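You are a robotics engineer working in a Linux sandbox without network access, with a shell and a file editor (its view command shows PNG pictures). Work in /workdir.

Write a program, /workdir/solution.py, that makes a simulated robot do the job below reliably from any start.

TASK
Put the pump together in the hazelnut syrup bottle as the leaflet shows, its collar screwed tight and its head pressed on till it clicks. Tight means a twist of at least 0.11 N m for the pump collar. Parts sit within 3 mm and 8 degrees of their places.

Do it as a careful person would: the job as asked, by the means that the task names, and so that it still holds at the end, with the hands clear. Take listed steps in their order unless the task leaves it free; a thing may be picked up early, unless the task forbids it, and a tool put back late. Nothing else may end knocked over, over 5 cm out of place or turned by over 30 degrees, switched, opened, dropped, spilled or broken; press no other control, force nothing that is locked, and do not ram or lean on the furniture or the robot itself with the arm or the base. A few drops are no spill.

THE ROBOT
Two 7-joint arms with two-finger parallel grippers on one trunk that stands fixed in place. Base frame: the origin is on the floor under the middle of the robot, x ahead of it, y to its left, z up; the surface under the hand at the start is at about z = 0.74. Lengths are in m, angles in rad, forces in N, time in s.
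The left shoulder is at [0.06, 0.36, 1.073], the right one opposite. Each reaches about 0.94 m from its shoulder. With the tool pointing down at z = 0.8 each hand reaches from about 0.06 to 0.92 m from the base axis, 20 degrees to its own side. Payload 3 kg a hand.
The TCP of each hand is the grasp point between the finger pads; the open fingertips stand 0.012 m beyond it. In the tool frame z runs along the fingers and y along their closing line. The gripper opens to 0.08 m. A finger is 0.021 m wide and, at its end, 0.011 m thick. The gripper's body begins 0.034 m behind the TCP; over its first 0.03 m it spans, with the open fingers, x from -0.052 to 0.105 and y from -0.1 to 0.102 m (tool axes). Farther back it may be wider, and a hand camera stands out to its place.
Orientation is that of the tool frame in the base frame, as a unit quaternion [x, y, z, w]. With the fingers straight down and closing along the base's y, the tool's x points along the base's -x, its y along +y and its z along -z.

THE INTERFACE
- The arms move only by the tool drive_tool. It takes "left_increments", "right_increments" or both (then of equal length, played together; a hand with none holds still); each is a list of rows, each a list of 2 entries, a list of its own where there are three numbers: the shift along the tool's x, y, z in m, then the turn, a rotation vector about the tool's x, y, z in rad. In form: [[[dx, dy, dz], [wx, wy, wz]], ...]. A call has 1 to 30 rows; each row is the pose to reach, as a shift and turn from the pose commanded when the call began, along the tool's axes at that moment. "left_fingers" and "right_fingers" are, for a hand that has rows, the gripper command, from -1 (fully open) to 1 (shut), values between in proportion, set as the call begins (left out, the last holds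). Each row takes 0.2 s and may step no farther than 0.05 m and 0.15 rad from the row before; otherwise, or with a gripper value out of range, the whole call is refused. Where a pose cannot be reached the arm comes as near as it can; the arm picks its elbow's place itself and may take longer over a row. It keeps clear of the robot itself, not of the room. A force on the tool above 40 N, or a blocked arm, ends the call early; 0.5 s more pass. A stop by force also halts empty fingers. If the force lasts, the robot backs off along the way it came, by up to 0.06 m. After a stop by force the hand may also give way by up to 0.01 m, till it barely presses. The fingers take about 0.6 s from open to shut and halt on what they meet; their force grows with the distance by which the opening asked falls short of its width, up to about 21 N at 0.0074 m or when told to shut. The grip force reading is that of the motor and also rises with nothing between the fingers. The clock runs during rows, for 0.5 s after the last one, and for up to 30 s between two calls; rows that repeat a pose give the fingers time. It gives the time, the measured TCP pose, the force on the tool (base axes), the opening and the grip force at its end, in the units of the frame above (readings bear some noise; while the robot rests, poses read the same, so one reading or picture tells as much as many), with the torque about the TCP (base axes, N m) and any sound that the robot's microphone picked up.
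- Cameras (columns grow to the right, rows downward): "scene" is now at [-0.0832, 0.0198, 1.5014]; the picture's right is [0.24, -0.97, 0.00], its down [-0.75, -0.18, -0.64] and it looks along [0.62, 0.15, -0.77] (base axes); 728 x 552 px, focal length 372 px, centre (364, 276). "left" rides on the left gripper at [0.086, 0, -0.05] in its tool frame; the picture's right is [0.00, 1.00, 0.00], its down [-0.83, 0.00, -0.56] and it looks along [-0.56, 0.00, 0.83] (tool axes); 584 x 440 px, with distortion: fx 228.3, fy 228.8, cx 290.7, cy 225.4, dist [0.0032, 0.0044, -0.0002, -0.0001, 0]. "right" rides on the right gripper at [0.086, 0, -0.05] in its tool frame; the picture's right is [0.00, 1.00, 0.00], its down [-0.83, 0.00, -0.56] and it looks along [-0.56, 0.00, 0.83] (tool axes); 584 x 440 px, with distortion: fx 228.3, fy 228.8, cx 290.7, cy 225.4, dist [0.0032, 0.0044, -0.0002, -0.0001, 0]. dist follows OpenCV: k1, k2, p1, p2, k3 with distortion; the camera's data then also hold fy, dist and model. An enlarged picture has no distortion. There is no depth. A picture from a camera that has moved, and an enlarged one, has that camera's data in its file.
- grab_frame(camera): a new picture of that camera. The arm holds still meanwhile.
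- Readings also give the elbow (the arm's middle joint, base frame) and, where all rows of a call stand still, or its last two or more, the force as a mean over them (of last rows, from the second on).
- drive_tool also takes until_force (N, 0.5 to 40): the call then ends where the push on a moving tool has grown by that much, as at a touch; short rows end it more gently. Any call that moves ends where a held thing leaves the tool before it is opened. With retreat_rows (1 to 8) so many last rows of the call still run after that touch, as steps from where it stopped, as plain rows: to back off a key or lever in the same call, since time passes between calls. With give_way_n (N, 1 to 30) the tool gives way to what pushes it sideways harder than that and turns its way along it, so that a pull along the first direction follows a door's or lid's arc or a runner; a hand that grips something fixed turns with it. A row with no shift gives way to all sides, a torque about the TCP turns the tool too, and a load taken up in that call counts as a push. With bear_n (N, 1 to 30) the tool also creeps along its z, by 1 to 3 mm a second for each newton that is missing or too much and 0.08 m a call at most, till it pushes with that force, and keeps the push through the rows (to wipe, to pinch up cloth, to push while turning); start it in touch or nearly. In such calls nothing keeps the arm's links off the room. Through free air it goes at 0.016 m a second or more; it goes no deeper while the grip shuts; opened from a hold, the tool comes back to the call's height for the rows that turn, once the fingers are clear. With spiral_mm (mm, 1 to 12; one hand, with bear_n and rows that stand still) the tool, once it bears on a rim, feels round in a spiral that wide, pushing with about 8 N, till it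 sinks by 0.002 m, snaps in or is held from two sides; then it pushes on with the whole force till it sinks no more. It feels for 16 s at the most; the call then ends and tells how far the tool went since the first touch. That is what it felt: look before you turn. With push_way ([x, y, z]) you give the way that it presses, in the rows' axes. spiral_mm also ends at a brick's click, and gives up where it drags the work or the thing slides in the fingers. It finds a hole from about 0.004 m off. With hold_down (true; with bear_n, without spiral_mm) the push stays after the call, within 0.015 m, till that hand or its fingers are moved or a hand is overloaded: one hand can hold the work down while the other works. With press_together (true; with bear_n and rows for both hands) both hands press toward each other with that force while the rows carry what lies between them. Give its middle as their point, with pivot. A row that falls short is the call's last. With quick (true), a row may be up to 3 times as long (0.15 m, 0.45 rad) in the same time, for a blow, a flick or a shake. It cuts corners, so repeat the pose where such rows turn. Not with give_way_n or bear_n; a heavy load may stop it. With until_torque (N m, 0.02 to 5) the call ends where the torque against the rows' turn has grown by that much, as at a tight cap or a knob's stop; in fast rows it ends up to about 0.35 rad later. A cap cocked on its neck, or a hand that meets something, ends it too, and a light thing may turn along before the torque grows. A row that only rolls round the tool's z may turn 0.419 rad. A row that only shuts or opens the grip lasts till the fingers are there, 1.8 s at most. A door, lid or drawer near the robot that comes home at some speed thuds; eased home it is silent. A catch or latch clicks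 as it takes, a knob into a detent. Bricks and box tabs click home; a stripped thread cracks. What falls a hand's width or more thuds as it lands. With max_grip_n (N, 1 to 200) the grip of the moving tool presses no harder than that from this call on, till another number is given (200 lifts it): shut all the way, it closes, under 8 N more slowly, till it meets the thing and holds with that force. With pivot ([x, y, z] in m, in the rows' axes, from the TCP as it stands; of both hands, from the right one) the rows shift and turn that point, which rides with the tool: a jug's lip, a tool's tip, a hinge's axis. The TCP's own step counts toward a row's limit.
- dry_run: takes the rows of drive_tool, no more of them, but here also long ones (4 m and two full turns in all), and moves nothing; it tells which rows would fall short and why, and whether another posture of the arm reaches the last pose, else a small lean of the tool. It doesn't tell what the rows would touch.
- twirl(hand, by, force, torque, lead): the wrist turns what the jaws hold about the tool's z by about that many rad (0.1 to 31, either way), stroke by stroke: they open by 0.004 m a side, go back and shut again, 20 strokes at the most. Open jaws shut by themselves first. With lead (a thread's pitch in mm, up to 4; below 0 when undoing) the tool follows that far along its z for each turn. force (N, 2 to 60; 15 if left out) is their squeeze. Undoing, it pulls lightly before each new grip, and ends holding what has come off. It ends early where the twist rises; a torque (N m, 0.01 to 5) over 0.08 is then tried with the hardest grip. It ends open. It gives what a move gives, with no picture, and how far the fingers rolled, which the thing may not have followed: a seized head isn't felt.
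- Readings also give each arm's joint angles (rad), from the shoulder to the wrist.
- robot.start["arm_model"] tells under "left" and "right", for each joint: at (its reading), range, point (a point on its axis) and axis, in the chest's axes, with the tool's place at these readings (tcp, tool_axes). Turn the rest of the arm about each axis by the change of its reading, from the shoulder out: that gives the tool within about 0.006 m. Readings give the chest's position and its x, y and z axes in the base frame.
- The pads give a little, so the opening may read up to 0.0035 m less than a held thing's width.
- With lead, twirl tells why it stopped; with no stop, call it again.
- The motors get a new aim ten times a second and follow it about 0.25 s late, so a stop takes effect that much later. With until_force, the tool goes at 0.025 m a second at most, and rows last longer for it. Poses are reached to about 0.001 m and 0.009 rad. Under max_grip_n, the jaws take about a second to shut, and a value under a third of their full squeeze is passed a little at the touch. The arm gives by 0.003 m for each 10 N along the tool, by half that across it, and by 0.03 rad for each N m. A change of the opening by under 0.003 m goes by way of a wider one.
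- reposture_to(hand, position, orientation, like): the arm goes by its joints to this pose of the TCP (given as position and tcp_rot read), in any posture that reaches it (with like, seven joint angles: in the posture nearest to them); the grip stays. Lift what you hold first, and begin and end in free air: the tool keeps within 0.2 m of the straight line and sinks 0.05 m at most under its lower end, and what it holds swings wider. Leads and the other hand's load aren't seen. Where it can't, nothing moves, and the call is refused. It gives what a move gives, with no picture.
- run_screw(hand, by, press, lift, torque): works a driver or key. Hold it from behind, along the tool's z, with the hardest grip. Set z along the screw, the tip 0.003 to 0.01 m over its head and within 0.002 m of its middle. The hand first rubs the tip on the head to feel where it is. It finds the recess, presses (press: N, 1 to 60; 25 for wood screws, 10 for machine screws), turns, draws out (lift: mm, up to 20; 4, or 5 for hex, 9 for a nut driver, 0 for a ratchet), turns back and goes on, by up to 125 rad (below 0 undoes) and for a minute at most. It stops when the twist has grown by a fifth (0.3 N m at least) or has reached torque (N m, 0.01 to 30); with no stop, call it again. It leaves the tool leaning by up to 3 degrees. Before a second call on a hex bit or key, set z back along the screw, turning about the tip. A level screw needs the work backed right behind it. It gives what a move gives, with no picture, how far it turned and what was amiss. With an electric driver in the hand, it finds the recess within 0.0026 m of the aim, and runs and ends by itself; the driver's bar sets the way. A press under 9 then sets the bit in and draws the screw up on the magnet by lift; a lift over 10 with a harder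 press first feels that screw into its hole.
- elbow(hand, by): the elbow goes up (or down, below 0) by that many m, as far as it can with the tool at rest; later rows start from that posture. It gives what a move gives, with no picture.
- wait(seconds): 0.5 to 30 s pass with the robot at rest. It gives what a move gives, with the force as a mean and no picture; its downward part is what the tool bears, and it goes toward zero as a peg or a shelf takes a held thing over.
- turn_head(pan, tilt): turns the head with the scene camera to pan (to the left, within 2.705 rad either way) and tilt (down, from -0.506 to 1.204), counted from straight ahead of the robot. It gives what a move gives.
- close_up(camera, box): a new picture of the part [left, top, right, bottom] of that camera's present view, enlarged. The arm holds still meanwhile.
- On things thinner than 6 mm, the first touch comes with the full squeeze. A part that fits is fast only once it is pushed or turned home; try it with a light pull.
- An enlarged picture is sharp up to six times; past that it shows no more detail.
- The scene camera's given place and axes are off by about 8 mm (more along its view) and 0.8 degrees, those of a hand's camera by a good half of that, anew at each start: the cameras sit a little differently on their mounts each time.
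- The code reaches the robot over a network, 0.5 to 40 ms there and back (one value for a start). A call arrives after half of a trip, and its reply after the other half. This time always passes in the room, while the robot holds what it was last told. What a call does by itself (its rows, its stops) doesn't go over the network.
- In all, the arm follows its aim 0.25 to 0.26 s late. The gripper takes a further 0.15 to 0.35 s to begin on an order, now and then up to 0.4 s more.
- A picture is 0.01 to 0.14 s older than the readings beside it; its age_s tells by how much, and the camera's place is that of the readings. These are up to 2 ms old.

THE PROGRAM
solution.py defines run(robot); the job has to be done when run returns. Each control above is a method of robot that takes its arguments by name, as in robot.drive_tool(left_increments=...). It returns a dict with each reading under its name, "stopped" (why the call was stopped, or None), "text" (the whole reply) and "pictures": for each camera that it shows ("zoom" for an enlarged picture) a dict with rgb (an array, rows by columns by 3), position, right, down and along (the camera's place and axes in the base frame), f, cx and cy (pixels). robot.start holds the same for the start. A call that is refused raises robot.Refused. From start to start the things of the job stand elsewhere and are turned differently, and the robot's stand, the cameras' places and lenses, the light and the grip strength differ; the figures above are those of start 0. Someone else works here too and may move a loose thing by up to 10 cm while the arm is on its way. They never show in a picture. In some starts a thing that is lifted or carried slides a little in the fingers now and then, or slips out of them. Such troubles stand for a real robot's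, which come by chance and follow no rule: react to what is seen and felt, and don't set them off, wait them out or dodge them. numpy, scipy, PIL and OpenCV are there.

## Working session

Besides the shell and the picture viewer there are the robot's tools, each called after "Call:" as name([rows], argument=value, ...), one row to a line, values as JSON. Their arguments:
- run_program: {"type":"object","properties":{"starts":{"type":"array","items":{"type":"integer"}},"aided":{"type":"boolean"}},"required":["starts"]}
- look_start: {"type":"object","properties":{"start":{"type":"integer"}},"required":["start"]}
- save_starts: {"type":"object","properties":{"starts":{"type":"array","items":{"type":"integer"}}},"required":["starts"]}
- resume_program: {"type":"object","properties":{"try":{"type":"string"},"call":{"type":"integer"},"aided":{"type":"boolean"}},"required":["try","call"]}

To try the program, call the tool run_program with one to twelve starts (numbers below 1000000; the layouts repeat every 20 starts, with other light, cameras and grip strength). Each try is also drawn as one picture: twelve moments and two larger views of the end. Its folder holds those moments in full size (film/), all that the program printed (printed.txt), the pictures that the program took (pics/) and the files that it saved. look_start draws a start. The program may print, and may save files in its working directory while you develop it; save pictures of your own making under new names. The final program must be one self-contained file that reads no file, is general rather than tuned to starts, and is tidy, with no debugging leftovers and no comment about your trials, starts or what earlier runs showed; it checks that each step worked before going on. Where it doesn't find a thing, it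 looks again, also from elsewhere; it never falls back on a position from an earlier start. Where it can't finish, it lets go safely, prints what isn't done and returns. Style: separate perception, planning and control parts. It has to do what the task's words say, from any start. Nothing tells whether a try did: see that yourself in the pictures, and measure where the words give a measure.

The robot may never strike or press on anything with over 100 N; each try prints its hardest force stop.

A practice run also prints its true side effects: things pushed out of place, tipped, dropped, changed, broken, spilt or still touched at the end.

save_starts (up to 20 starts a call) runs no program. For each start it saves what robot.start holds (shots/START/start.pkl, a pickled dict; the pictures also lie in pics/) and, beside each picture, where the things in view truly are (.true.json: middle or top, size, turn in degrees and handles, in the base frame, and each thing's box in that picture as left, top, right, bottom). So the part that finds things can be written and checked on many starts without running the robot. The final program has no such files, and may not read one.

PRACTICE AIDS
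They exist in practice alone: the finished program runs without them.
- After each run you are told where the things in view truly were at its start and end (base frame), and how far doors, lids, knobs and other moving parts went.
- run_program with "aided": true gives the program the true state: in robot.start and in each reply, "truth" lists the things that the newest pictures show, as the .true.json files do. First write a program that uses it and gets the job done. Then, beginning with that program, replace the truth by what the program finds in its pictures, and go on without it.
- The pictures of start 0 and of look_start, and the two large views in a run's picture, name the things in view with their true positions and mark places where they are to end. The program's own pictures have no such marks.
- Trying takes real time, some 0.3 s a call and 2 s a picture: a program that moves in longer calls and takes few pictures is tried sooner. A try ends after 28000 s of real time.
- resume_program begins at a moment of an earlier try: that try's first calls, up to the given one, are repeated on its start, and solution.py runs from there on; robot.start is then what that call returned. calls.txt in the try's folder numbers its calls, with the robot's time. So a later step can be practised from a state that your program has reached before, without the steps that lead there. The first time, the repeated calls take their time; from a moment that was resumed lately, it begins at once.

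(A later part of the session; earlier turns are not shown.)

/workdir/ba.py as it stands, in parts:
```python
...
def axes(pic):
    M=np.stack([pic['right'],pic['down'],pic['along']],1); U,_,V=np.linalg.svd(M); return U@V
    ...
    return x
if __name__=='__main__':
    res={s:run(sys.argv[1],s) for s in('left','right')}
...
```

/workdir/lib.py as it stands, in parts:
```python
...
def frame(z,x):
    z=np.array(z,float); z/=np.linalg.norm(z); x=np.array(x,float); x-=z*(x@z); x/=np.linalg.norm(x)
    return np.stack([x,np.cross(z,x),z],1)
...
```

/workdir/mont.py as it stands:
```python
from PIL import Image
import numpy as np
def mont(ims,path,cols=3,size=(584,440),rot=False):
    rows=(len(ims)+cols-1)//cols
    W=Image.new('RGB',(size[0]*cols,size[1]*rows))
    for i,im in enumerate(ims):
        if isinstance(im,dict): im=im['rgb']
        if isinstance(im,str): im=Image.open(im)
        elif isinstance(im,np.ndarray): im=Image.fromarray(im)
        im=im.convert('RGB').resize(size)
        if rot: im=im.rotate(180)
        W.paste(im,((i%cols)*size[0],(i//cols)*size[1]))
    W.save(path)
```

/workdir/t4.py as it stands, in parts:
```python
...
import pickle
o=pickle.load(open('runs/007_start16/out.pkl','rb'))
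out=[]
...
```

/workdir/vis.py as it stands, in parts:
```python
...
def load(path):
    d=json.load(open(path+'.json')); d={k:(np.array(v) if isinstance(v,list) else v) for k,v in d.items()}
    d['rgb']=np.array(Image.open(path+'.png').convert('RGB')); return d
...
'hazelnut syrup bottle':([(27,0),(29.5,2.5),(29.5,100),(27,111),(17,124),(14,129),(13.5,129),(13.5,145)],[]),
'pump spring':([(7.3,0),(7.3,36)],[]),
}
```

View /workdir/pics/b.png

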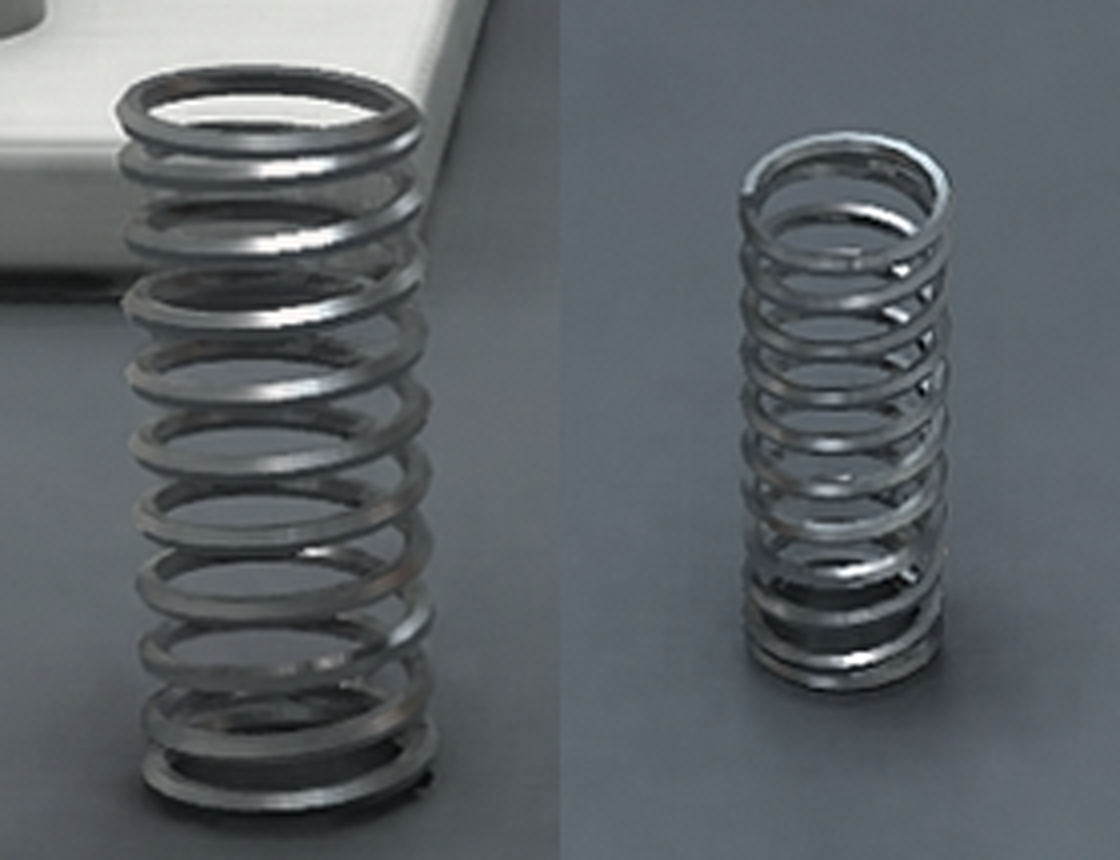

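View /workdir/pics/a.png

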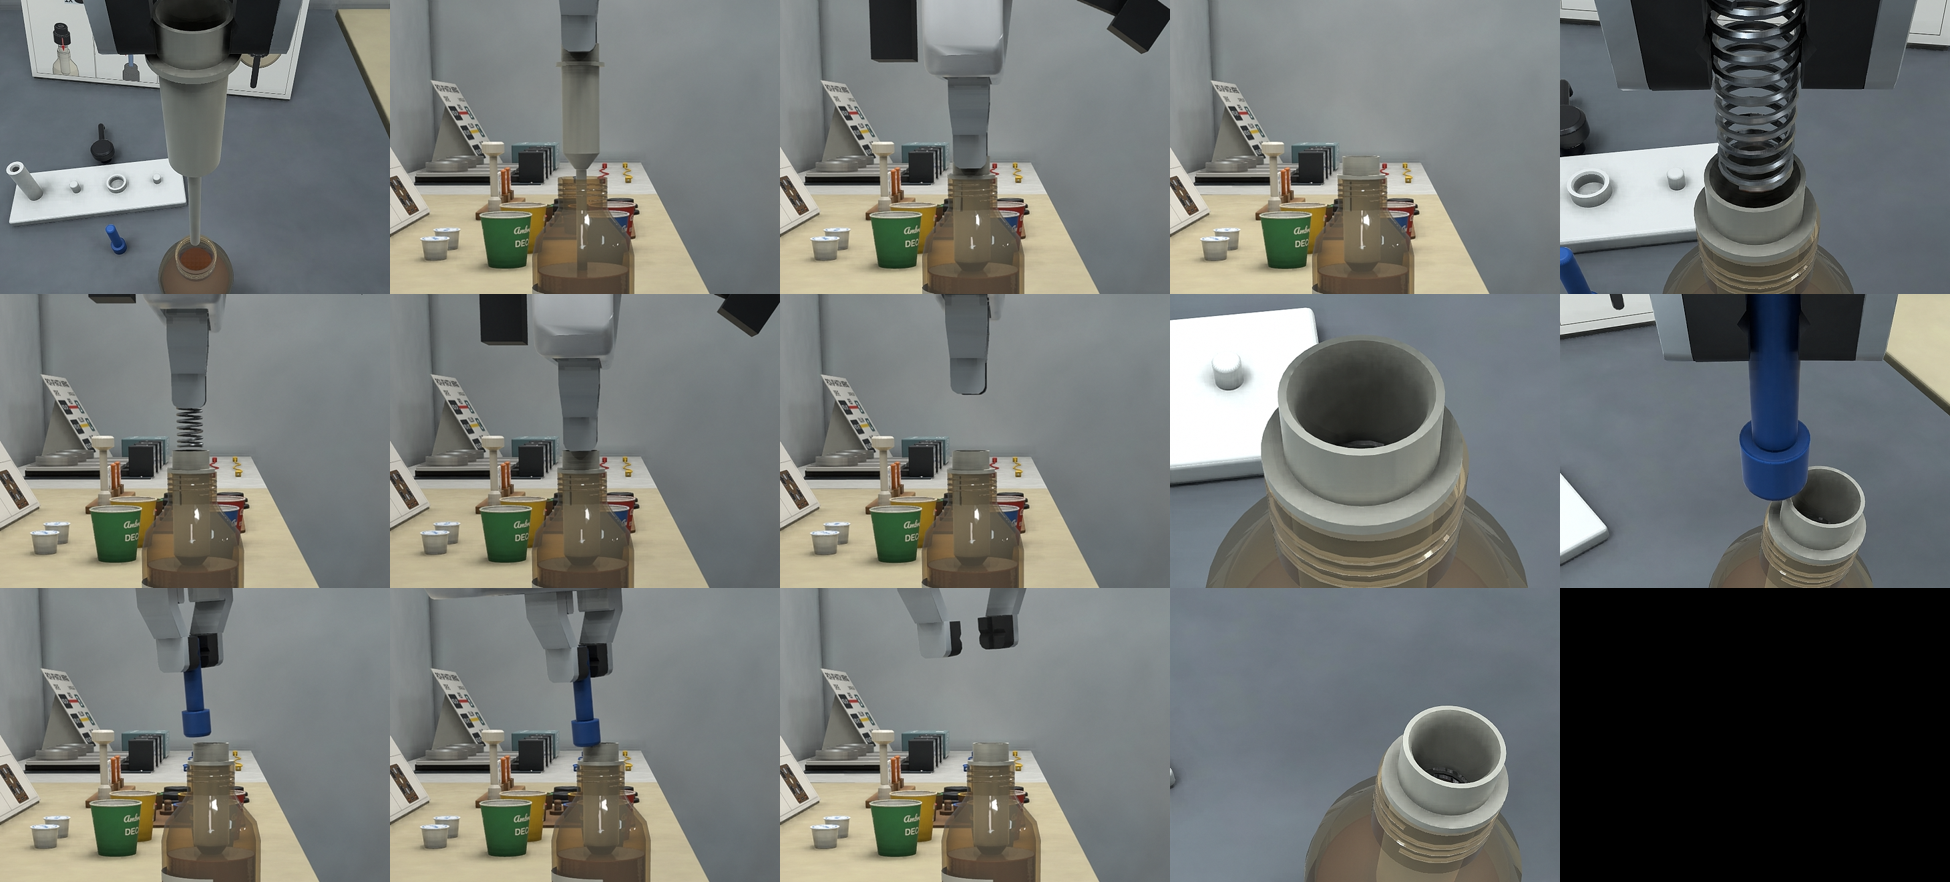

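```bash
cd /workdir; cat > src/00_base.py <<'E'
"""Puts the syrup pump together: barrel, spring, plunger, collar and head, in that order.

The file has these parts: geometry, models of the things, perception, planning, control, the job.
Lengths are in m and angles in rad, in the robot's base frame unless a name or comment says otherwise.
"""
import itertools
import math
from dataclasses import dataclass, field
from functools import cached_property
from typing import NamedTuple

import cv2
import numpy as np
from scipy.optimize import least_squares
from scipy.spatial.transform import Rotation

MM = 1e-3
DEG = math.pi / 180
UP = np.array([0.0, 0.0, 1.0])


class Setback(Exception):
    """A step did not work out; the job looks again and has another go."""


# ======================================================================================
# Geometry
# ======================================================================================

def unit(vectors):
    vectors = np.asarray(vectors, float)
    return vectors / np.maximum(np.linalg.norm(vectors, axis=-1, keepdims=True), 1e-12)


def length(vector):
    return float(np.linalg.norm(vector))


def wrap(angle):
    return (angle + math.pi) % math.tau - math.pi


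def heading(vector):
    return math.atan2(vector[1], vector[0])


def turn(rotation_vector):
    return Rotation.from_rotvec(rotation_vector).as_matrix()


def turn_of(matrix):
    return Rotation.from_matrix(matrix).as_rotvec()


def about_y(angle):
    c, s = math.cos(angle), math.sin(angle)
    return np.array([[c, 0, s], [0, 1.0, 0], [-s, 0, c]])


def about_z(angle):
    c, s = math.cos(angle), math.sin(angle)
    return np.array([[c, -s, 0], [s, c, 0], [0, 0, 1.0]])


def lattice(*axes):
    """Every combination of the values given for each axis, one combination a row."""
    return np.stack(np.meshgrid(*map(np.atleast_1d, axes), indexing="ij"), -1).reshape(-1, len(axes)).astype(float)


def span(reach, step):
    """Values from -reach to reach that include zero."""
    count = math.ceil(reach / step - 1e-9)
    return np.arange(-count, count + 1) * step


class Pose(NamedTuple):
    """A place p and a rotation matrix R; calling it carries points out of its own frame."""
    p: np.ndarray
    R: np.ndarray = np.eye(3)

    def __call__(self, points):
        return np.asarray(points) @ self.R.T + self.p

    def __matmul__(self, other):
        return Pose(self(other.p), self.R @ other.R)

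    def local(self, points):
        return (np.asarray(points) - self.p) @ self.R

    def inverse(self):
        return Pose(-self.p @ self.R, self.R.T)

    def on_axis(self, height):
        return self.p + height * self.axis

    @property
    def axis(self):
        return self.R[:, 2]

    @property
    def tilt(self):
        return math.acos(np.clip(self.R[2, 2], -1, 1))


E
cat > src/10_models.py <<'E'
# ======================================================================================
# Models of the things
# ======================================================================================

class Shape:
    """A solid of revolution about z with inner rims, and a bent round wire. Measures are given in mm."""

    def __init__(self, profile=(), rims=(), wire=(), wire_radius=0.0):
        self.profile = np.reshape(profile, (-1, 2)) * MM
        self.rims = np.reshape(rims, (-1, 2)) * MM
        self.wire_radius = wire_radius * MM
        self.wire = np.reshape(wire, (-1, 3)) * MM
        if len(self.wire):
            run = np.r_[0, np.cumsum(np.linalg.norm(np.diff(self.wire, axis=0), axis=1))]
            marks = np.arange(0, run[-1], max(0.9 * MM, self.wire_radius / 3))
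            self.wire = np.column_stack([np.interp(marks, run, column) for column in self.wire.T])

    @cached_property
    def skin(self):
        """Points spread over the surface."""
        angles = np.arange(12) * math.tau / 12
        ring = np.column_stack([np.cos(angles), np.sin(angles), 0 * angles])
        points = [ring * radius + z * UP for a, b in zip(self.profile, self.profile[1:])
                  for radius, z in np.linspace(a, b, 2 + int(length(b - a) / (10 * MM)))]
        points += [self.wire[::6] + self.wire_radius * side for side in np.vstack([np.eye(3), -np.eye(3)])]
        return np.vstack(points)

    @cached_property
    def core(self):
        """Points well inside the body, to sample its colour at."""
        if not len(self.profile):
            return self.wire[::5]
        heights = np.linspace(self.profile[0, 1], self.profile[-1, 1], 12)[1:-1]
        sides = np.array([[0.6, 0, 0], [-0.6, 0, 0], [0, 0.6, 0], [0, -0.6, 0]])
        return np.vstack([sides * self.radius_at(z) + z * UP for z in heights] + [self.wire[::2]])

    @cached_property
    def middle(self):
        return UP * (self.skin[:, 2].min() + self.skin[:, 2].max()) / 2

    def radius_at(self, z):
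        heights = self.profile[:, 1] + np.arange(len(self.profile)) * 1e-9
        return np.interp(z, heights, self.profile[:, 0], left=0, right=0)

    def hides(self, points, eye):
        """Which of the points this shape hides from the eye, both given in the shape's frame."""
        rays = unit(eye - points)
        hidden = np.zeros(len(points), bool)
        if len(self.profile):
            nearest = np.maximum(((self.middle - points) * rays).sum(1) - 0.08, 0)
            steps = nearest[:, None] + np.geomspace(0.8 * MM, 0.16, 32)
            probes = points[:, None] + rays[:, None] * steps[..., None]
            radius = np.minimum(self.radius_at(probes[..., 2] - 0.1 * MM), self.radius_at(probes[..., 2] + 0.1 * MM))
            hidden |= (np.hypot(probes[..., 0], probes[..., 1]) < radius - 0.15 * MM).any(1)
        if len(self.wire):
            ahead = rays @ self.wire.T - (rays * points).sum(1)[:, None]
            squared = (self.wire ** 2).sum(1) - 2 * points @ self.wire.T + (points ** 2).sum(1)[:, None]
            hidden |= ((ahead > self.wire_radius) & (squared - ahead ** 2 < (0.93 * self.wire_radius) ** 2)).any(1)
        return hidden

    def contour(self, eye, step):
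        """The edges seen from the eye, as points about a step apart and their tangents."""
        pieces = list(self._solid_edges(eye, step)) if len(self.profile) else []
        if len(self.wire):
            stride = max(1, round(step / length(self.wire[1] - self.wire[0])))
            line, along = self.wire[::stride], unit(np.gradient(self.wire, axis=0))[::stride]
            across = unit(np.cross(along, eye - line)) * self.wire_radius
            pieces += [(line + across, along), (line - across, along)]
        points, tangents = (np.vstack(column) for column in zip(*pieces))
        seen = ~self.hides(points, eye)
        return points[seen], tangents[seen]

    def _solid_edges(self, eye, step):
        outline = np.vstack([[0, self.profile[0, 1]], self.profile, [0, self.profile[-1, 1]]])
        sides = np.diff(outline, axis=0)
        normals = unit(sides[:, ::-1] * [1, -1])
        distance, bearing = max(math.hypot(eye[0], eye[1]), 1e-6), heading(eye)

        def circle(radius, z):
            angles = np.linspace(0, math.tau, max(12, int(math.tau * radius / step)), endpoint=False)
            c, s = np.cos(angles + bearing), np.sin(angles + bearing)
            return angles, np.column_stack([radius * c, radius * s, z + 0 * c]), np.column_stack([-s, c, 0 * c])

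        for (radius, z), before, after in zip(self.profile, normals, normals[1:]):
            if before[0] * after[1] - before[1] * after[0] > 0:
                angles, points, tangents = circle(radius, z)
                faces = [n[0] * (distance * np.cos(angles) - radius) + n[1] * (eye[2] - z) > 0 for n in (before, after)]
                yield points[faces[0] != faces[1]], tangents[faces[0] != faces[1]]
        for radius, z in self.rims:
            yield circle(radius, z)[1:]
        for start, side, normal in zip(outline, sides, normals):
            count = min(int(length(side) / step), 30)
            if count == 0 or abs(normal[0]) < 0.05:
                continue
            cosine = (start[0] - normal[1] / normal[0] * (eye[2] - start[1])) / distance
            line = start + side * ((np.arange(count) + 0.5) / count)[:, None]
            for angle in (bearing + math.acos(cosine), bearing - math.acos(cosine)) if abs(cosine) < 1 else ():
                plane = np.array([[math.cos(angle), math.sin(angle), 0], UP])
                yield line @ plane, np.tile(unit(side) @ plane, (count, 1))


def coil(radius, wire, height, turns, closed):
    """The middle line of a spring whose first and last turns lie closed."""
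    laps = np.linspace(0, turns, round(turns * 36) + 1)
    rise = wire * closed
    z = np.interp(laps, [0, closed, turns - closed, turns], [wire / 2, wire / 2 + rise, height - wire / 2 - rise, height - wire / 2])
    return np.column_stack([radius * np.cos(math.tau * laps), radius * np.sin(math.tau * laps), z])


E
cat > src/20_view.py <<'E'
# ======================================================================================
# Perception: pictures, and fitting shapes to their edges
# ======================================================================================

# Straight edges of the finger on the tool's +y side, in mm from the middle of its pad; the pad's come first.
FINGER_EDGES = MM * np.array([
    [[8.89, 9.51, -5.2], [8.89, 9.46, 8]], [[7.3, 8.04, -6.73], [-7.3, 8.04, -6.73]],
    [[-8.83, 1, -6.23], [-8.83, 7.5, -6.23]], [[6.9, 1.5, 10.45], [6.9, 8, 10.45]],
    [[-8.83, 0.07, -5.2], [-8.83, 0.07, -0.7]], [[-8.94, 8.57, -7.73], [-11.56, 22.22, -30.73]],
    [[8.88, 16.44, -7.73], [9.68, 26.1, -23.73]], [[8.83, 14.35, -5.2], [8.83, 14.21, 8]],
    [[8.83, 1, -6.23], [8.83, 7.5, -6.23]]])
FINGERTIP = 0.012


def sample(image, pixels):
    """The image's values at an array of (column, row) places."""
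    flat = np.asarray(pixels, np.float32).reshape(-1, 2)
    padded = np.vstack([flat, np.zeros((-len(flat) % 1024, 2), np.float32)]).reshape(-1, 1024, 2)
    values = cv2.remap(image, padded, None, cv2.INTER_LINEAR, borderMode=cv2.BORDER_REPLICATE)
    return values.reshape(-1, *image.shape[2:])[:len(flat)].reshape(np.shape(pixels)[:-1] + image.shape[2:])


def blur(image, sigma):
    return cv2.GaussianBlur(np.asarray(image, np.float32), (0, 0), max(sigma, 0.3))


def ramp(values, low, high):
    return np.clip((values - low) / (high - low), 0, 1).astype(np.float32)


class View:
    """A picture of a hand's camera, with the tool's pose, the camera's mount on it and the fingers' opening."""

    def __init__(self, picture, tool, mount, opening):
        self.rgb = picture["rgb"]
        self.size = np.array(self.rgb.shape[1::-1])
        self.focal = np.array([picture["f"], picture.get("fy", picture["f"])])
        self.centre = np.array([picture["cx"], picture["cy"]]) - 0.4
        self.distortion = picture.get("dist", (0, 0))[:2]
        self.tool, self.camera, self.opening = tool, tool @ mount, opening

    def _stretch(self, plane):
        squared = np.minimum((plane ** 2).sum(-1, keepdims=True), 4)
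        return 1 + self.distortion[0] * squared + self.distortion[1] * squared ** 2

    def project(self, points):
        local = self.camera.local(points)
        plane = local[..., :2] / np.maximum(local[..., 2:], 1e-3)
        return self.centre + self.focal * plane * self._stretch(plane)

    def normals(self, points, tangents):
        """The picture's places of edge points, and the directions across the edges there."""
        pixels = self.project(points)
        return pixels, unit(self.project(points + 1e-4 * tangents) - pixels)[..., ::-1] * [1, -1]

    def at_height(self, pixels, z):
        seen = plane = (np.asarray(pixels, float) - self.centre) / self.focal
        for _ in range(3):
            plane = seen / self._stretch(plane)
        rays = np.concatenate([plane, np.ones_like(plane[..., :1])], -1) @ self.camera.R.T
        return self.camera.p + rays * (z - self.camera.p[2]) / np.minimum(rays[..., 2:], -1e-3)

    def scale(self, point):
        """Pixels for each metre at that point."""
        return self.focal[0] / max(self.camera.local(point)[2], 0.02)

    def contains(self, pixels):
        return ((pixels > 3) & (pixels < self.size - 4)).all(-1)

    def sees(self, points):
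        """Which points lie in the picture and not behind the own fingers or palm."""
        local, eye = self.tool.local(points), self.tool.local(self.camera.p)
        seen = self.contains(self.project(points))
        rays = local - eye
        for x in np.linspace(-0.011, 0.010, 5):
            share = (x - eye[0]) / np.minimum(rays[..., 0], -1e-6)
            beside = np.abs(eye[1] + share * rays[..., 1]) - self.opening / 2
            z = eye[2] + share * rays[..., 2]
            finger = (beside > -0.5 * MM) & (beside < 0.016 - 0.7 * np.minimum(z + 0.005, 0)) & (z < FINGERTIP)
            seen &= (share > 1.02) | ~(finger | (z < -0.03))
        return seen

    @cached_property
    def smooth(self):
        return blur(self.rgb, 0.8)

    def grain(self, sigma):
        """For each pixel the way that edges near it run, as cosine and sine of twice their normal's angle."""
        shrink = max(1.0, sigma / 3)
        image = blur(self.rgb, 0.6 * shrink)
        dx, dy = (cv2.Sobel(image, -1, *order) * shrink / 8 for order in ((1, 0), (0, 1)))
        xx, yy, xy = ((a * b).mean(2) for a, b in ((dx, dx), (dy, dy), (dx, dy)))
        way = np.dstack([xx - yy, 2 * xy]) / (xx + yy + 6)[..., None]
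        return blur(way, sigma) * math.sqrt(1 + (sigma / shrink / 1.5) ** 2)

    def edges(self, points, tangents, reach):
        """Looks across each expected edge for a real one; gives its place, the normal and its strength."""
        pixels, normals = self.normals(points, tangents)
        reach = max(2, round(reach))
        offsets = np.arange(-reach - 1, reach + 2)
        line = pixels[:, None] + offsets[:, None] * normals[:, None]
        along = normals[:, None, ::-1] * [1, -1]
        profile = sum(sample(self.smooth, line + shift * along) for shift in (-1.5, 0, 1.5)) / 3
        slope = np.sqrt((((profile[:, 2:] - profile[:, :-2]) / 2) ** 2).mean(-1))
        peak = (slope[:, 1:-1] >= slope[:, :-2]) & (slope[:, 1:-1] > slope[:, 2:])
        merit = peak * np.sqrt(slope[:, 1:-1]) * np.exp(-(offsets[2:-2] / reach) ** 2)
        rows, best = np.arange(len(points)), merit.argmax(1)
        before, top, after = (slope[rows, best + k] for k in range(3))
        offset = offsets[best + 2] + np.clip((before - after) / np.minimum(2 * (before - 2 * top + after), -1e-9), -1, 1)
        strength = top * (merit.max(1) > 0) * self.contains(pixels)
        return pixels + offset[:, None] * normals, normals, strength


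def finger_edges(opening, count, edges=FINGER_EDGES):
    shares = np.linspace(0, 1, count)[:, None]
    points = (edges[:, :1] + shares * (edges[:, 1:] - edges[:, :1]) + [0, opening / 2, 0]).reshape(-1, 3)
    tangents = np.repeat(unit(edges[:, 1] - edges[:, 0]), count, 0)
    return np.vstack([points, points * [1, -1, 1]]), np.vstack([tangents, tangents * [1, -1, 1]])


def rough_mount(picture, nominal, opening):
    """Shifts the camera's nominal mount till the dark finger pads lie where the picture shows them."""
    view = View(picture, Pose(np.zeros(3)), nominal, opening)
    grey = np.log(blur(view.rgb.mean(2), 1.0) + 10)
    points, tangents = finger_edges(opening, 4, FINGER_EDGES[:5])
    pixels, normals = view.normals(points, tangents)
    pads = view.project(np.outer(np.sign(points[:, 1]), [0, opening / 2 + 0.004, 0]) + 0.002 * UP)
    outward = normals * np.sign(((pixels - pads) * normals).sum(1, keepdims=True))
    shifts = lattice(span(14, 1), span(14, 1), span(21, 1.5) + 3) * MM @ nominal.R.T
    pixels = view.project(points - shifts[:, None])
    contrast = np.clip(sample(grey, pixels + 2.5 * outward) - sample(grey, pixels - 2.5 * outward), -0.6, 0.6)
    return Pose(nominal.p + shifts[contrast.mean(1).argmax()], nominal.R)


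def refine_mount(shots, mount, reaches):
    """Fits the mount to the fingers' edges in (picture, opening) pairs; also gives the share of edges met."""
    views = [View(picture, Pose(np.zeros(3)), mount, opening) for picture, opening in shots]
    openings = sorted({view.opening for view in views})

    def mounted(x):
        return mount @ Pose(x[:3] * MM, turn(x[3:6] * MM))

    def expected(x, view):
        view.camera = mounted(x)
        return finger_edges(view.opening + x[6 + openings.index(view.opening)] * MM, 12)

    def misses(x, found):
        return np.concatenate([((view.project(expected(x, view)[0]) - pixels) * normals).sum(1)[strength > 1.5]
                               for view, (pixels, normals, strength) in zip(views, found)])

    def residuals(x, found, soft):
        miss = misses(x, found) / soft
        return np.r_[np.sign(miss) * soft * np.sqrt(np.log1p(miss ** 2)), x[3:6] / 16, x[6:] * 5]

    x = np.zeros(6 + len(openings))
    for reach in reaches:
        found = [view.edges(*expected(x, view), reach) for view in views]
        x = least_squares(residuals, x, args=(found, reach / 6)).x
    return mounted(x), float(np.mean(np.abs(misses(x, found)) < 0.6))


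class Match(NamedTuple):
    """A fitted pose, the share of the visible outline that meets edges, and the share that is visible."""
    pose: Pose
    support: float
    visible: float


def moved(pose, pivot, change):
    """The pose after a shift and a turn about the pivot, both in the outer frame's axes."""
    rotation = turn(change[3:])
    return Pose(rotation @ (pose.p - pivot) + pivot + change[:3], rotation @ pose.R)


def outline(view, shape, pose, step, screens=()):
    """The shape's edges that the view can see past the screens, which are (shape, pose) pairs."""
    points, tangents = shape.contour(pose.local(view.camera.p), step)
    points, tangents = pose(points), tangents @ pose.R.T
    seen = view.sees(points)
    for other, place in screens:
        seen &= ~other.hides(place.local(points), place.local(view.camera.p))
    return points[seen], tangents[seen], seen.mean()


def scan(view, shape, starts, changes, softness, keep, tone=None, screens=()):
    """Tries each change on each starting pose; gives the best poses of different starts, with their scores."""
    grain = view.grain(softness * view.scale(starts[0](shape.middle)))
    rotations, ranking = turn(changes[:, 3:]).transpose(0, 2, 1), []
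    for start in starts:
        pivot = start(shape.middle)

        def places(points):
            return view.project((points - pivot) @ rotations + pivot + changes[:, None, :3])

        points, tangents, _ = outline(view, shape, start, 2.5 * MM, screens)
        if len(points) < 8:
            continue
        nx, ny = view.normals(points, tangents)[1].T
        score = (sample(grain, places(points)) * np.column_stack([nx * nx - ny * ny, 2 * nx * ny])).sum(2).mean(1)
        if tone is not None:
            score = score + sample(tone, places(start(shape.core))).mean(1)
        ranking.append((float(score.max()), moved(start, pivot, changes[score.argmax()])))
    return sorted(ranking, key=lambda entry: -entry[0])[:keep]


def fit(views, shape, pose, leeway, reaches=(2.0, 1.2, 0.8, 0.5, 0.4), screens=()):
    """Draws the pose onto the edges in the views. The leeway is the spread allowed for shift and turn."""
    pivot, start, change = pose(shape.middle), pose, np.zeros(6)
    for reach in reaches:
        slopes, misses, softs, met, visible = [], [], [], [], []
        for view in views:
            points, tangents, share = outline(view, shape, pose, 1.0 * MM, screens)
            visible.append(share)
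            if not len(points):
                continue
            scale = view.scale(pivot)
            pixels, normals, strength = view.edges(points, tangents, max(reach * MM * scale, 3))
            here = view.project(points)
            across = np.column_stack([((view.project(points + 1e-5 * axis) - here) * normals).sum(1) / 1e-5
                                      for axis in np.eye(3)])
            noise = math.hypot(0.4, 0.08 * MM * scale)
            miss, clear = ((pixels - here) * normals).sum(1) / noise, strength > 1.2
            slopes.append(np.hstack([across, np.cross(points - pose(shape.middle), across)])[clear] / noise)
            misses.append(miss[clear])
            softs.append(np.full(clear.sum(), max(1.0, reach * MM * scale / 4 / noise)))
            met.append(clear & (np.abs(miss) < 2))
        if sum(map(len, misses)) < 8:
            return Match(pose, 0.0, 0.0)
        slope, miss, soft = np.vstack(slopes), np.concatenate(misses), np.concatenate(softs)
        step = np.zeros(6)
        for _ in range(5):
            weight = 40 * len(views) / len(miss) / (1 + ((miss - slope @ step) / soft) ** 2)
            step = np.linalg.solve((slope.T * weight) @ slope + np.diag(1 / leeway ** 2),
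                                   (slope.T * weight) @ miss - change / leeway ** 2)
        change = change + step
        pose = moved(start, pivot, change)
    return Match(pose, float(np.concatenate(met).mean()), float(max(visible)))


def leeway(sideways, upward, tilt, yaw):
    return np.array([sideways * MM, sideways * MM, upward * MM, tilt * DEG, tilt * DEG, yaw * DEG])


E
cat > build.sh <<'E'
#!/bin/bash
cat /workdir/src/*.py > /workdir/pump.py
E
chmod +x build.sh; ./build.sh
cat > dev.py <<'E'
import pickle,glob,json,sys,time
from pump import *
from PIL import Image
from mont import mont
np.set_printoptions(precision=4,suppress=True,linewidth=200)
CAM_P=np.array([0.0863,0,-0.0507]); CAM_R=np.column_stack([[0,1,0],unit([-0.8269,0,-0.5623]),unit([-0.5623,0,0.8269])])
NOM=Pose(CAM_P,CAM_R)
def campose(pic):
    U,_,V=np.linalg.svd(np.column_stack([pic['right'],pic['down'],pic['along']])); return Pose(np.array(pic['position'],float),U@V)
def view_of(pic,mount,opening=0.08): return View(pic,campose(pic)@NOM.inverse(),mount,opening)
def truth_pose(t):
    n=t['name']; yaw=t['yaw']*DEG-math.pi/2; c=np.array(t['centre'],float)
    if t['tilt']>20: return None
    if 'head' in n: c=c-0.0195*np.array([math.cos(yaw),math.sin(yaw),0])
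    c[2]=t['foot_top_z'][0]; return Pose(c,about_z(yaw))
def overlay(view,items,k=2,crop=None,im=None):
    im=cv2.resize(view.rgb,None,fx=k,fy=k,interpolation=cv2.INTER_CUBIC)
    allp=[]
    for it in items:
        shape,pose=it[:2]; P=view.project(outline(view,shape,pose,0.7*MM,it[2] if len(it)>2 else ())[0]); allp.append(P)
        for u,v in (P+0.5)*k-0.5:
            if abs(u)<1e4 and abs(v)<1e4: cv2.circle(im,(int(round(u)),int(round(v))),1 if k>2 else 0,(255,255,0),-1)
    if crop and allp and len(np.vstack(allp)):
        P=np.vstack(allp)*k; c=(P.min(0)+P.max(0))/2; h=max(np.ptp(P,axis=0).max()*crop/2,30)
        im=cv2.getRectSubPix(im,(int(2*h),int(2*h)),tuple(map(float,c)))
    return im
E
cat > t5.py <<'E'
from dev import *
out={}
for s in range(20,40):
    o=pickle.load(open(f'data/s{s}.pkl','rb')); st=o['start']; out[s]={}
    for side in('left','right'):
        t0=time.time()
        tool=Pose(np.array(st[side+'_position']),Rotation.from_quat(st[side+'_tcp_rot']).as_matrix())
        nom=tool.inverse()@campose(st['pictures'][side])
        w=o['wide'][side]['pictures'][side]
        m=rough_mount(w,nom,0.08); m,q0=refine_mount([(w,0.08)],m,(5,4))
        m,q=refine_mount([(r['pictures']['zoom'],ww) for r,ww in zip(o['calib'][side],(0.04,0.04,0.08,0.08))],m,(6,4,4))
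        d=NOM.inverse()@m; out[s][side]=m; print(s,side,d.p*1e3,turn_of(d.R)*1e3,round(q0,2),round(q,2),round(time.time()-t0,1))
pickle.dump(out,open('data/mounts.pkl','wb'))
E
python t5.py
```

```text
20 left [ 2.3899 -0.2349  0.2586] [ 1.6768 -4.1267  1.573 ] 0.97 0.89 0.8
20 right [1.0395 0.6392 2.4495] [-1.6456  9.1206 -6.7632] 0.95 0.91 0.7
21 left [ 3.1691  1.0513 -0.4674] [11.268   0.315  -3.0645] 0.94 0.86 1.0
21 right [-0.3778  5.9734  9.1196] [  9.079  -10.3063   4.7866] 0.97 0.9 1.3
22 left [ 3.7433 -0.3272 -4.9256] [ 7.4338  2.0845 -2.6113] 0.92 0.84 0.8
22 right [-4.5621  3.2592  1.2064] [ 5.5387  3.0943 -2.217 ] 0.96 0.88 0.7
23 left [ 2.9349 -0.2686 -8.2031] [2.25   3.4581 1.8357] 0.95 0.89 1.0
23 right [ -4.0108  -1.7448 -11.795 ] [ 6.9654  3.6459 -4.4687] 0.96 0.91 0.7
24 left [ 1.3217  3.2868 -2.2321] [14.0513 -6.9658  1.5974] 0.88 0.81 0.8
24 right [-0.7828 -4.6961 -9.7962] [-10.2976   5.6318  -4.8424] 0.95 0.89 0.6
25 left [ 2.4393 -3.2924 -3.8075] [-4.5989  2.9053  0.8817] 0.94 0.88 0.7
25 right [  1.8183  -4.3973 -11.7015] [-1.7024  1.1464  1.8057] 0.93 0.91 0.7
26 left [ 1.0433  2.5397 -2.8761] [ 3.1175 -0.3857 -2.3811] 0.92 0.87 0.8
26 right [ 3.6375  0.1296 -2.2717] [-1.5986 -4.2838  7.3366] 0.95 0.91 0.7
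27 left [ 1.7641  0.303  -4.929 ] [ 4.5532  2.3383 -3.9507] 0.86 0.83 0.7
27 right [-0.7163  1.945  -0.1375] [-3.2734  0.0339  0.0574] 0.95 0.86 0.7
28 left [ 0.9379 -3.4046  2.4181] [-1.3879 -2.0559  3.7742] 0.92 0.89 0.8
28 right [ 3.2999  2.4103 -9.7408] [-6.2548 -1.5504 -0.4425] 0.9 0.89 0.9
29 left [-4.5188  2.9811 -1.48  ] [ 6.7016  0.349  -0.2193] 0.85 0.77 1.0
29 right [-3.2636  0.777   5.392 ] [ 3.2369 -6.0133  7.9212] 0.96 0.91 0.6
30 left [2.4447 3.9874 2.7657] [6.6801 6.6114 6.9933] 0.93 0.86 0.8
30 right [ 0.2162  0.526  -8.6828] [-6.0169  2.1348 -5.2168] 0.96 0.91 0.7
31 left [-3.9128 -1.2785  5.7847] [ 2.2844  6.3659 -0.048 ] 0.94 0.84 0.8
31 right [ 1.3463 -2.7489 -2.3855] [-0.9632  4.1145  2.2956] 0.94 0.89 0.8
32 left [-3.413   0.6679  6.8616] [-1.9575  0.758  16.4381] 0.92 0.86 1.4
32 right [  2.7077  -2.7437 -10.0595] [-3.3484  1.1606 -2.9826] 0.92 0.9 0.8
33 left [-0.0025 -0.5494  5.6095] [6.4351 5.2413 7.2765] 0.83 0.83 0.8
33 right [-3.8373  0.8095  0.7382] [11.47    0.8681  9.1038] 0.96 0.9 1.0
34 left [-1.0819 -1.5876 -4.0211] [12.0661  2.568   4.9402] 0.94 0.85 0.7
34 right [ 2.0828  3.4381 -0.0059] [ 1.7302 -2.5941 -7.018 ] 0.97 0.84 0.6
35 left [ 0.2538 -0.6388 -8.4206] [ 3.1669  4.9928 -3.4907] 0.93 0.88 0.8
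35 right [-2.6349 -1.7533 -6.7412] [ 3.506  -6.5875 -3.8739] 0.96 0.9 1.3
36 left [0.9519 1.2215 6.2211] [ 6.1225  3.4685 -4.0541] 0.88 0.85 0.9
36 right [-2.7697  1.8901  1.8326] [-0.1236 -5.4465  6.4626] 0.96 0.85 0.7
37 left [-0.0003 -2.7644  6.1078] [ 2.7708 -5.4485 -3.6106] 0.92 0.86 1.2
37 right [-0.9571  0.5854 -2.1956] [ 4.3191  1.4693 -5.096 ] 0.87 0.9 0.8
38 left [-2.1146  1.9842 -5.3424] [-4.7449 -4.0085 -2.1976] 0.91 0.86 0.7
38 right [-2.3341 -4.3633 -3.7603] [-2.0194 -8.5322  8.2686] 0.97 0.91 0.7
39 left [-0.7442  0.5044 -0.5937] [ 9.844  -3.3684 -5.0089] 0.94 0.89 0.7
39 right [2.0215 1.8629 3.4715] [ 6.6321  0.571  -6.5904] 0.91 0.92 0.7
```

```bash
cd /workdir; cat > t6.py <<'E'
from dev import *
o=pickle.load(open('runs/007_start16/out.pkl','rb'))
def views(name):
    out=[]
    for e in o:
        if e['name']==name:
            m=e['mount']; out.append(view_of(e['pic'],NOM@Pose(m[:3],turn(m[3:]))))
            T=e['truth']
    T=T if isinstance(T,dict) and 'centre' in T else [t for t in (T.values() if isinstance(T,dict) else T) if t['name']==name][0]
    return out,truth_pose(T)
def cost(V,shape,poses,LW=leeway(2,2,0.3,10)):
    c=[];new=[]
    for v,p in zip(V,poses):
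        p=fit([v],shape,p,LW,(0.5,0.4)).pose; new.append(p)
        X,T,_=outline(v,shape,p,0.5*MM); sc=v.scale(p.p)
        uv,n,s=v.edges(X,T,max(3,0.6*MM*sc)); miss=((uv-v.project(X))*n).sum(1)
        c.append(np.mean(np.where(s>1.2,np.log1p((np.minimum(abs(miss),3)/0.6)**2),np.log1p(25))))
    return np.mean(c),new
def descend(V,build,x,poses,steps=(0.3,0.15,0.07),free=None):
    x=np.array(x,float); best,poses=cost(V,build(x),poses); best,poses=cost(V,build(x),poses)
    for st in steps:
        for rnd in range(3):
            imp=False
            for i in (free or range(len(x))):
                for d in(st,-st):
                    y=x.copy(); y[i]+=d; c,pp=cost(V,build(y),poses)
                    if c<best-0.002: best,x,poses,imp=c,y,pp,True; break
            if not imp: break
        print(st,round(best,3),x.round(2))
    return x,poses
def show(V,shape,poses,path):
    mont([overlay(v,[(shape,p)],4,1.25) for v,p in zip(V,poses)],path,cols=3,size=(600,600),rot=True)
if __name__=='__main__':
    V,P=views('pump spring'); V=[V[i] for i in(1,2,3,4,5,6)]
    res=[]
    for turns in (10,10.5,11,11.5,12):
      for closed in (0.75,1):
        sh=Shape(wire=coil(6.6,1.3,36,turns,closed),wire_radius=0.65)
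        for spin in range(0,360,30):
            p=P@Pose(np.zeros(3),about_z(spin*DEG)); sc=[]
            for v in V[:3]:
                q=scan(v,sh,[p],lattice(span(1.5,.3),span(1.5,.3),0,0,0,0)*MM,0.3*MM,1)[0][1]
                sc.append(fit([v],sh,q,leeway(2,.5,.3,10),(0.5,0.4)).support)
            res.append((np.mean(sc),turns,closed,spin))
    print(sorted(res)[::-1][:10])
E
python t6.py
```

```text
[(np.float64(0.6366594175501211), 10.5, 0.75, 150), (np.float64(0.6355357481739835), 10.5, 1, 150), (np.float64(0.630431942524575), 10.5, 0.75, 120), (np.float64(0.6288700158288628), 10.5, 0.75, 60), (np.float64(0.6269746835186757), 10.5, 1, 120), (np.float64(0.6265281334416282), 10.5, 0.75, 90), (np.float64(0.6260988814084091), 10.5, 0.75, 30), (np.float64(0.6187238423381706), 10.5, 1, 210), (np.float64(0.6129748999319958), 10.5, 0.75, 180), (np.float64(0.6085420085317076), 10.5, 1, 180)]
```

```bash
cd /workdir; cat > t7.py <<'E'
from t6 import *
V,P=views('pump spring')
cyl=Shape([(7.2,0.3),(7.2,35.7)])
ims=[]
for i in (1,2,3,5):
    v=V[i]
    # centre by silhouette only
    q=scan(v,cyl,[P],lattice(span(2,.2),span(2,.2),0,0,0,0)*MM,0.4*MM,1)[0][1]
    e=q.local(v.camera.p); b=heading(e); print(i,(q.p-P.p)*1e3,np.degrees(b),e)
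    A=np.arange(-180,180,1.0)*DEG; Z=np.arange(38,-2,-0.05)*MM
    X=np.stack(np.broadcast_arrays(6.6*MM*np.cos(A)[None],6.6*MM*np.sin(A)[None],Z[:,None]),-1)
    im=sample(v.rgb,v.project(q(X))).copy(); im[:,np.abs(wrap(A-b))>80*DEG]=0
    for z in range(0,37,2): im[int((38-z)/0.05),::6]=(255,255,0) if z%10 else (255,0,0)
    ims.append(im)
Image.fromarray(np.hstack(ims)).save('pics/a.png')
E
python t7.py
```

```text
1 [ 0.2 -0.8  0. ] 18.682104670106508 [0.2488 0.0841 0.108 ]
2 [ 0.  -0.2  0. ] 135.70010658775507 [-0.2145  0.2093  0.2596]
3 [0.2 1.2 0. ] 179.2281541897463 [-0.3509  0.0047  0.2602]
5 [-0.2  2.   0. ] 135.06308829436026 [-0.211   0.2106  0.2614]
```

View /workdir/pics/a.png

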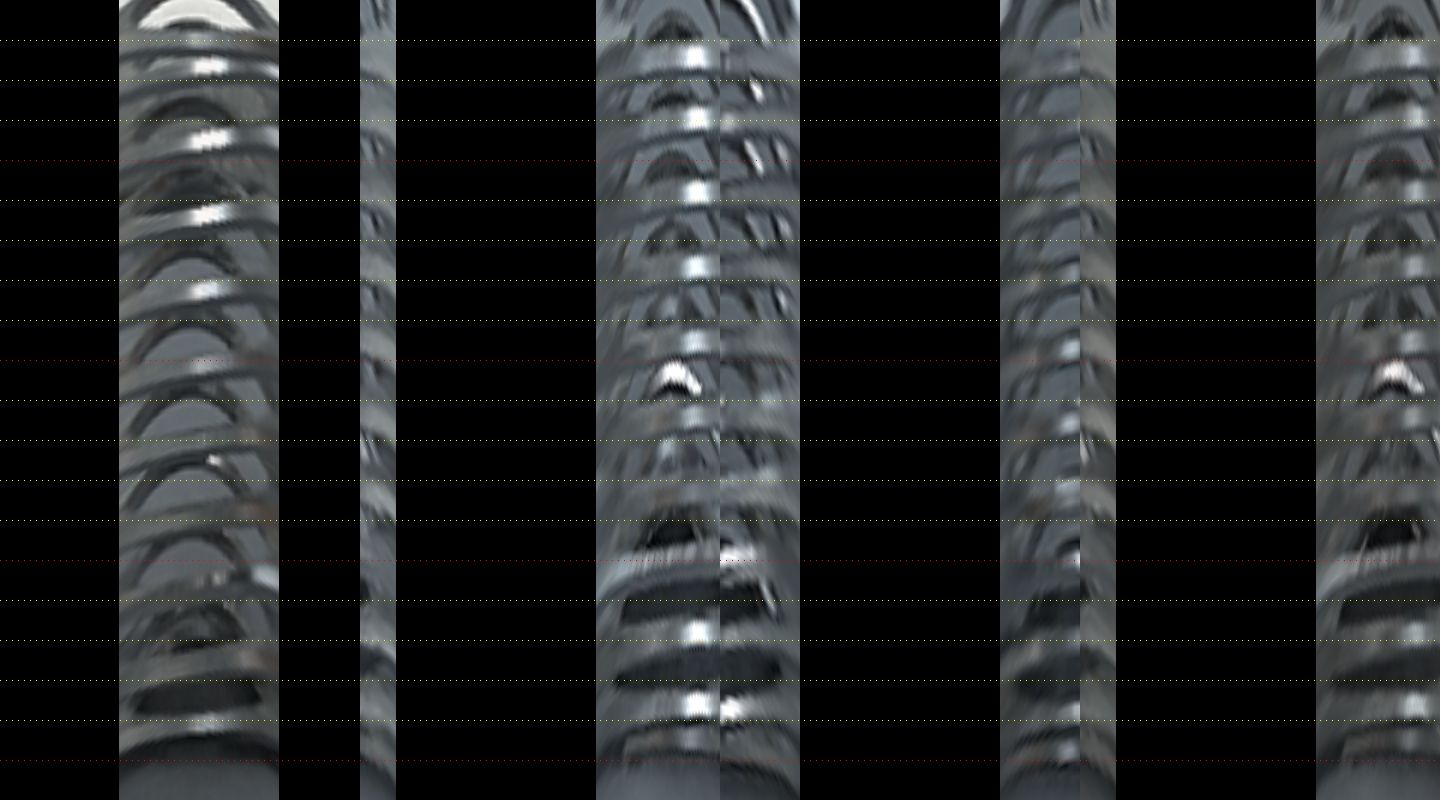

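```bash
cd /workdir; python -c "
from PIL import Image
im=Image.open('runs/008_start16/pics/060_zoom.png').rotate(180); im.resize((im.width*2,im.height*2),Image.BICUBIC).save('pics/a.png')"; cat runs/008_start16/pics/060_zoom.json; grep -n mount runs/008_start16/printed.txt; grep -n -i "spring" runs/008_start16/printed.txt | head -20
```

```text
{"position": [0.3603, -0.1304, 0.9833], "right": [-0.0007, 1.0, -0.0002], "down": [0.8267, 0.0006, 0.5626], "along": [0.5626, 0.0002, -0.8267], "f": 784.7, "cx": 287.4, "cy": -5.2, "age_s": 0.036}19:     pump spring [0.447, -0.13, 0.917] 153.0 1 [0.898, 0.935]
22:     pump spring [0.447, -0.13, 0.917] 153.0 1 [0.899, 0.935]
25:     pump spring [0.446, -0.13, 0.894] 153.0 1 [0.876, 0.912]
28:     pump spring [0.447, -0.13, 0.861] 153.0 0 [0.843, 0.879]
30:     pump spring [0.447, -0.13, 0.861] 153.0 0 [0.843, 0.879]
48:     pump spring [0.435, -0.147, 0.861] 158.0 0 [0.843, 0.879]
51:     pump spring [0.435, -0.147, 0.861] 158.0 0 [0.843, 0.879]
54:     pump spring [0.435, -0.147, 0.861] 158.0 0 [0.843, 0.879]
```

View /workdir/pics/a.png

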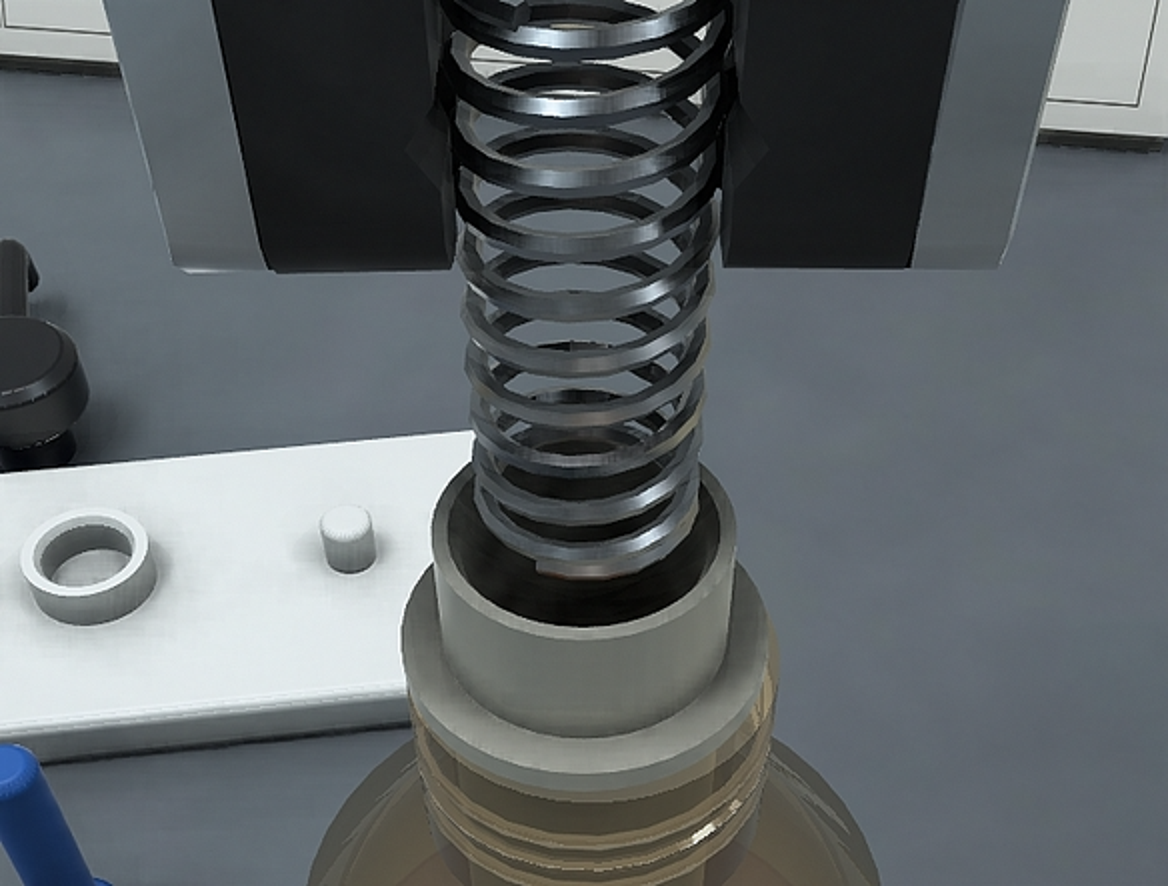

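```bash
cd /workdir; cat > t8.py <<'E'
from t6 import *
import vis
m=[e['mount'] for e in o if e['side']=='right'][0]
v0=view_of(vis.load('runs/008_start16/pics/060_zoom'),NOM@Pose(m[:3],turn(m[3:])),0.0147)
V,P=views('pump spring'); V=[v0]+[V[i] for i in(1,2,3,5)]
def build(x):
    R,w,z0,z1,z2,H=x
    laps=np.linspace(0,11,11*36+1); z=np.interp(laps,[0,0.5,1,10,10.5,11],[z0,z1,z2,H-z2,H-z1,H-z0])
    return Shape(wire=np.column_stack([R*np.cos(math.tau*laps),R*np.sin(math.tau*laps),z]),wire_radius=w)
x=[6.6,0.65,0.3,0.8,1.5,36.3]; sh=build(x)
P0=Pose(v0.tool.p-[0,0,0.033]); poses=[]
for v,p in zip(V,[P0]+[P]*4):
    r=scan(v,sh,[p@Pose(np.zeros(3),about_z(s*DEG)) for s in range(0,360,20)],lattice(span(2,.25),span(2,.25),span(1,0.5),0,0,0)*MM,0.15*MM,18)
    print([(round(s,2),round(np.degrees(heading(q.R[:,0])))) for s,q in r]); poses.append(r[0][1])
x,poses=descend(V,build,x,poses,steps=(0.15,0.07))
print([ (np.degrees(heading(q.R[:,0])).round(),q.p) for q in poses],v0.tool.p)
show(V,build(x),poses,'pics/a.png')
E
python t8.py
```

```text
[(0.61, 180), (0.6, 160), (0.59, -120), (0.58, -140), (0.58, 100), (0.58, 120), (0.57, 40), (0.57, 140), (0.57, -100), (0.57, -160), (0.56, 80), (0.56, -80), (0.56, 20), (0.55, -40), (0.55, -60), (0.54, 60), (0.53, 0), (0.51, -20)]
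[(0.62, 166), (0.62, 146), (0.6, -174), (0.6, 126), (0.59, 106), (0.59, -134), (0.58, -154), (0.58, -114), (0.57, 86), (0.57, 46), (0.56, 26), (0.56, -14), (0.56, -94), (0.56, 6), (0.55, -34), (0.55, 66), (0.55, -74), (0.53, -54)]
[(0.54, 126), (0.53, 146), (0.52, 86), (0.52, 106), (0.52, -154), (0.52, 66), (0.52, 46), (0.52, 6), (0.52, -174), (0.51, -134), (0.51, -94), (0.5, 166), (0.5, -14), (0.49, 26), (0.49, -74), (0.48, -34), (0.48, -114), (0.47, -54)]
[(0.55, -174), (0.54, 166), (0.53, 66), (0.53, -154), (0.52, 86), (0.52, -134), (0.51, -114), (0.51, 146), (0.51, -34), (0.51, 106), (0.51, 46), (0.5, 26), (0.5, 126), (0.49, -54), (0.49, -14), (0.49, -74), (0.48, 6), (0.48, -94)]
[(0.53, 146), (0.52, 166), (0.51, 126), (0.5, 26), (0.5, -154), (0.5, -174), (0.5, 86), (0.5, 66), (0.5, 46), (0.49, 106), (0.48, 6), (0.48, -94), (0.48, -134), (0.47, -74), (0.46, -114), (0.46, -14), (0.46, -54), (0.45, -34)]
0.15 0.983 [ 6.75  0.65  0.75  1.1   1.65 36.15]
0.07 0.955 [ 6.75  0.72  0.82  1.17  1.65 36.15]
[(np.float64(154.0), array([ 0.4463, -0.1301,  0.8995])), (np.float64(-176.0), array([0.5224, 0.1693, 0.7416])), (np.float64(142.0), array([0.523 , 0.1667, 0.7404])), (np.float64(-163.0), array([0.5232, 0.1665, 0.7412])), (np.float64(178.0), array([0.5215, 0.1678, 0.7421]))] [ 0.4466 -0.1304  0.9326]
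```

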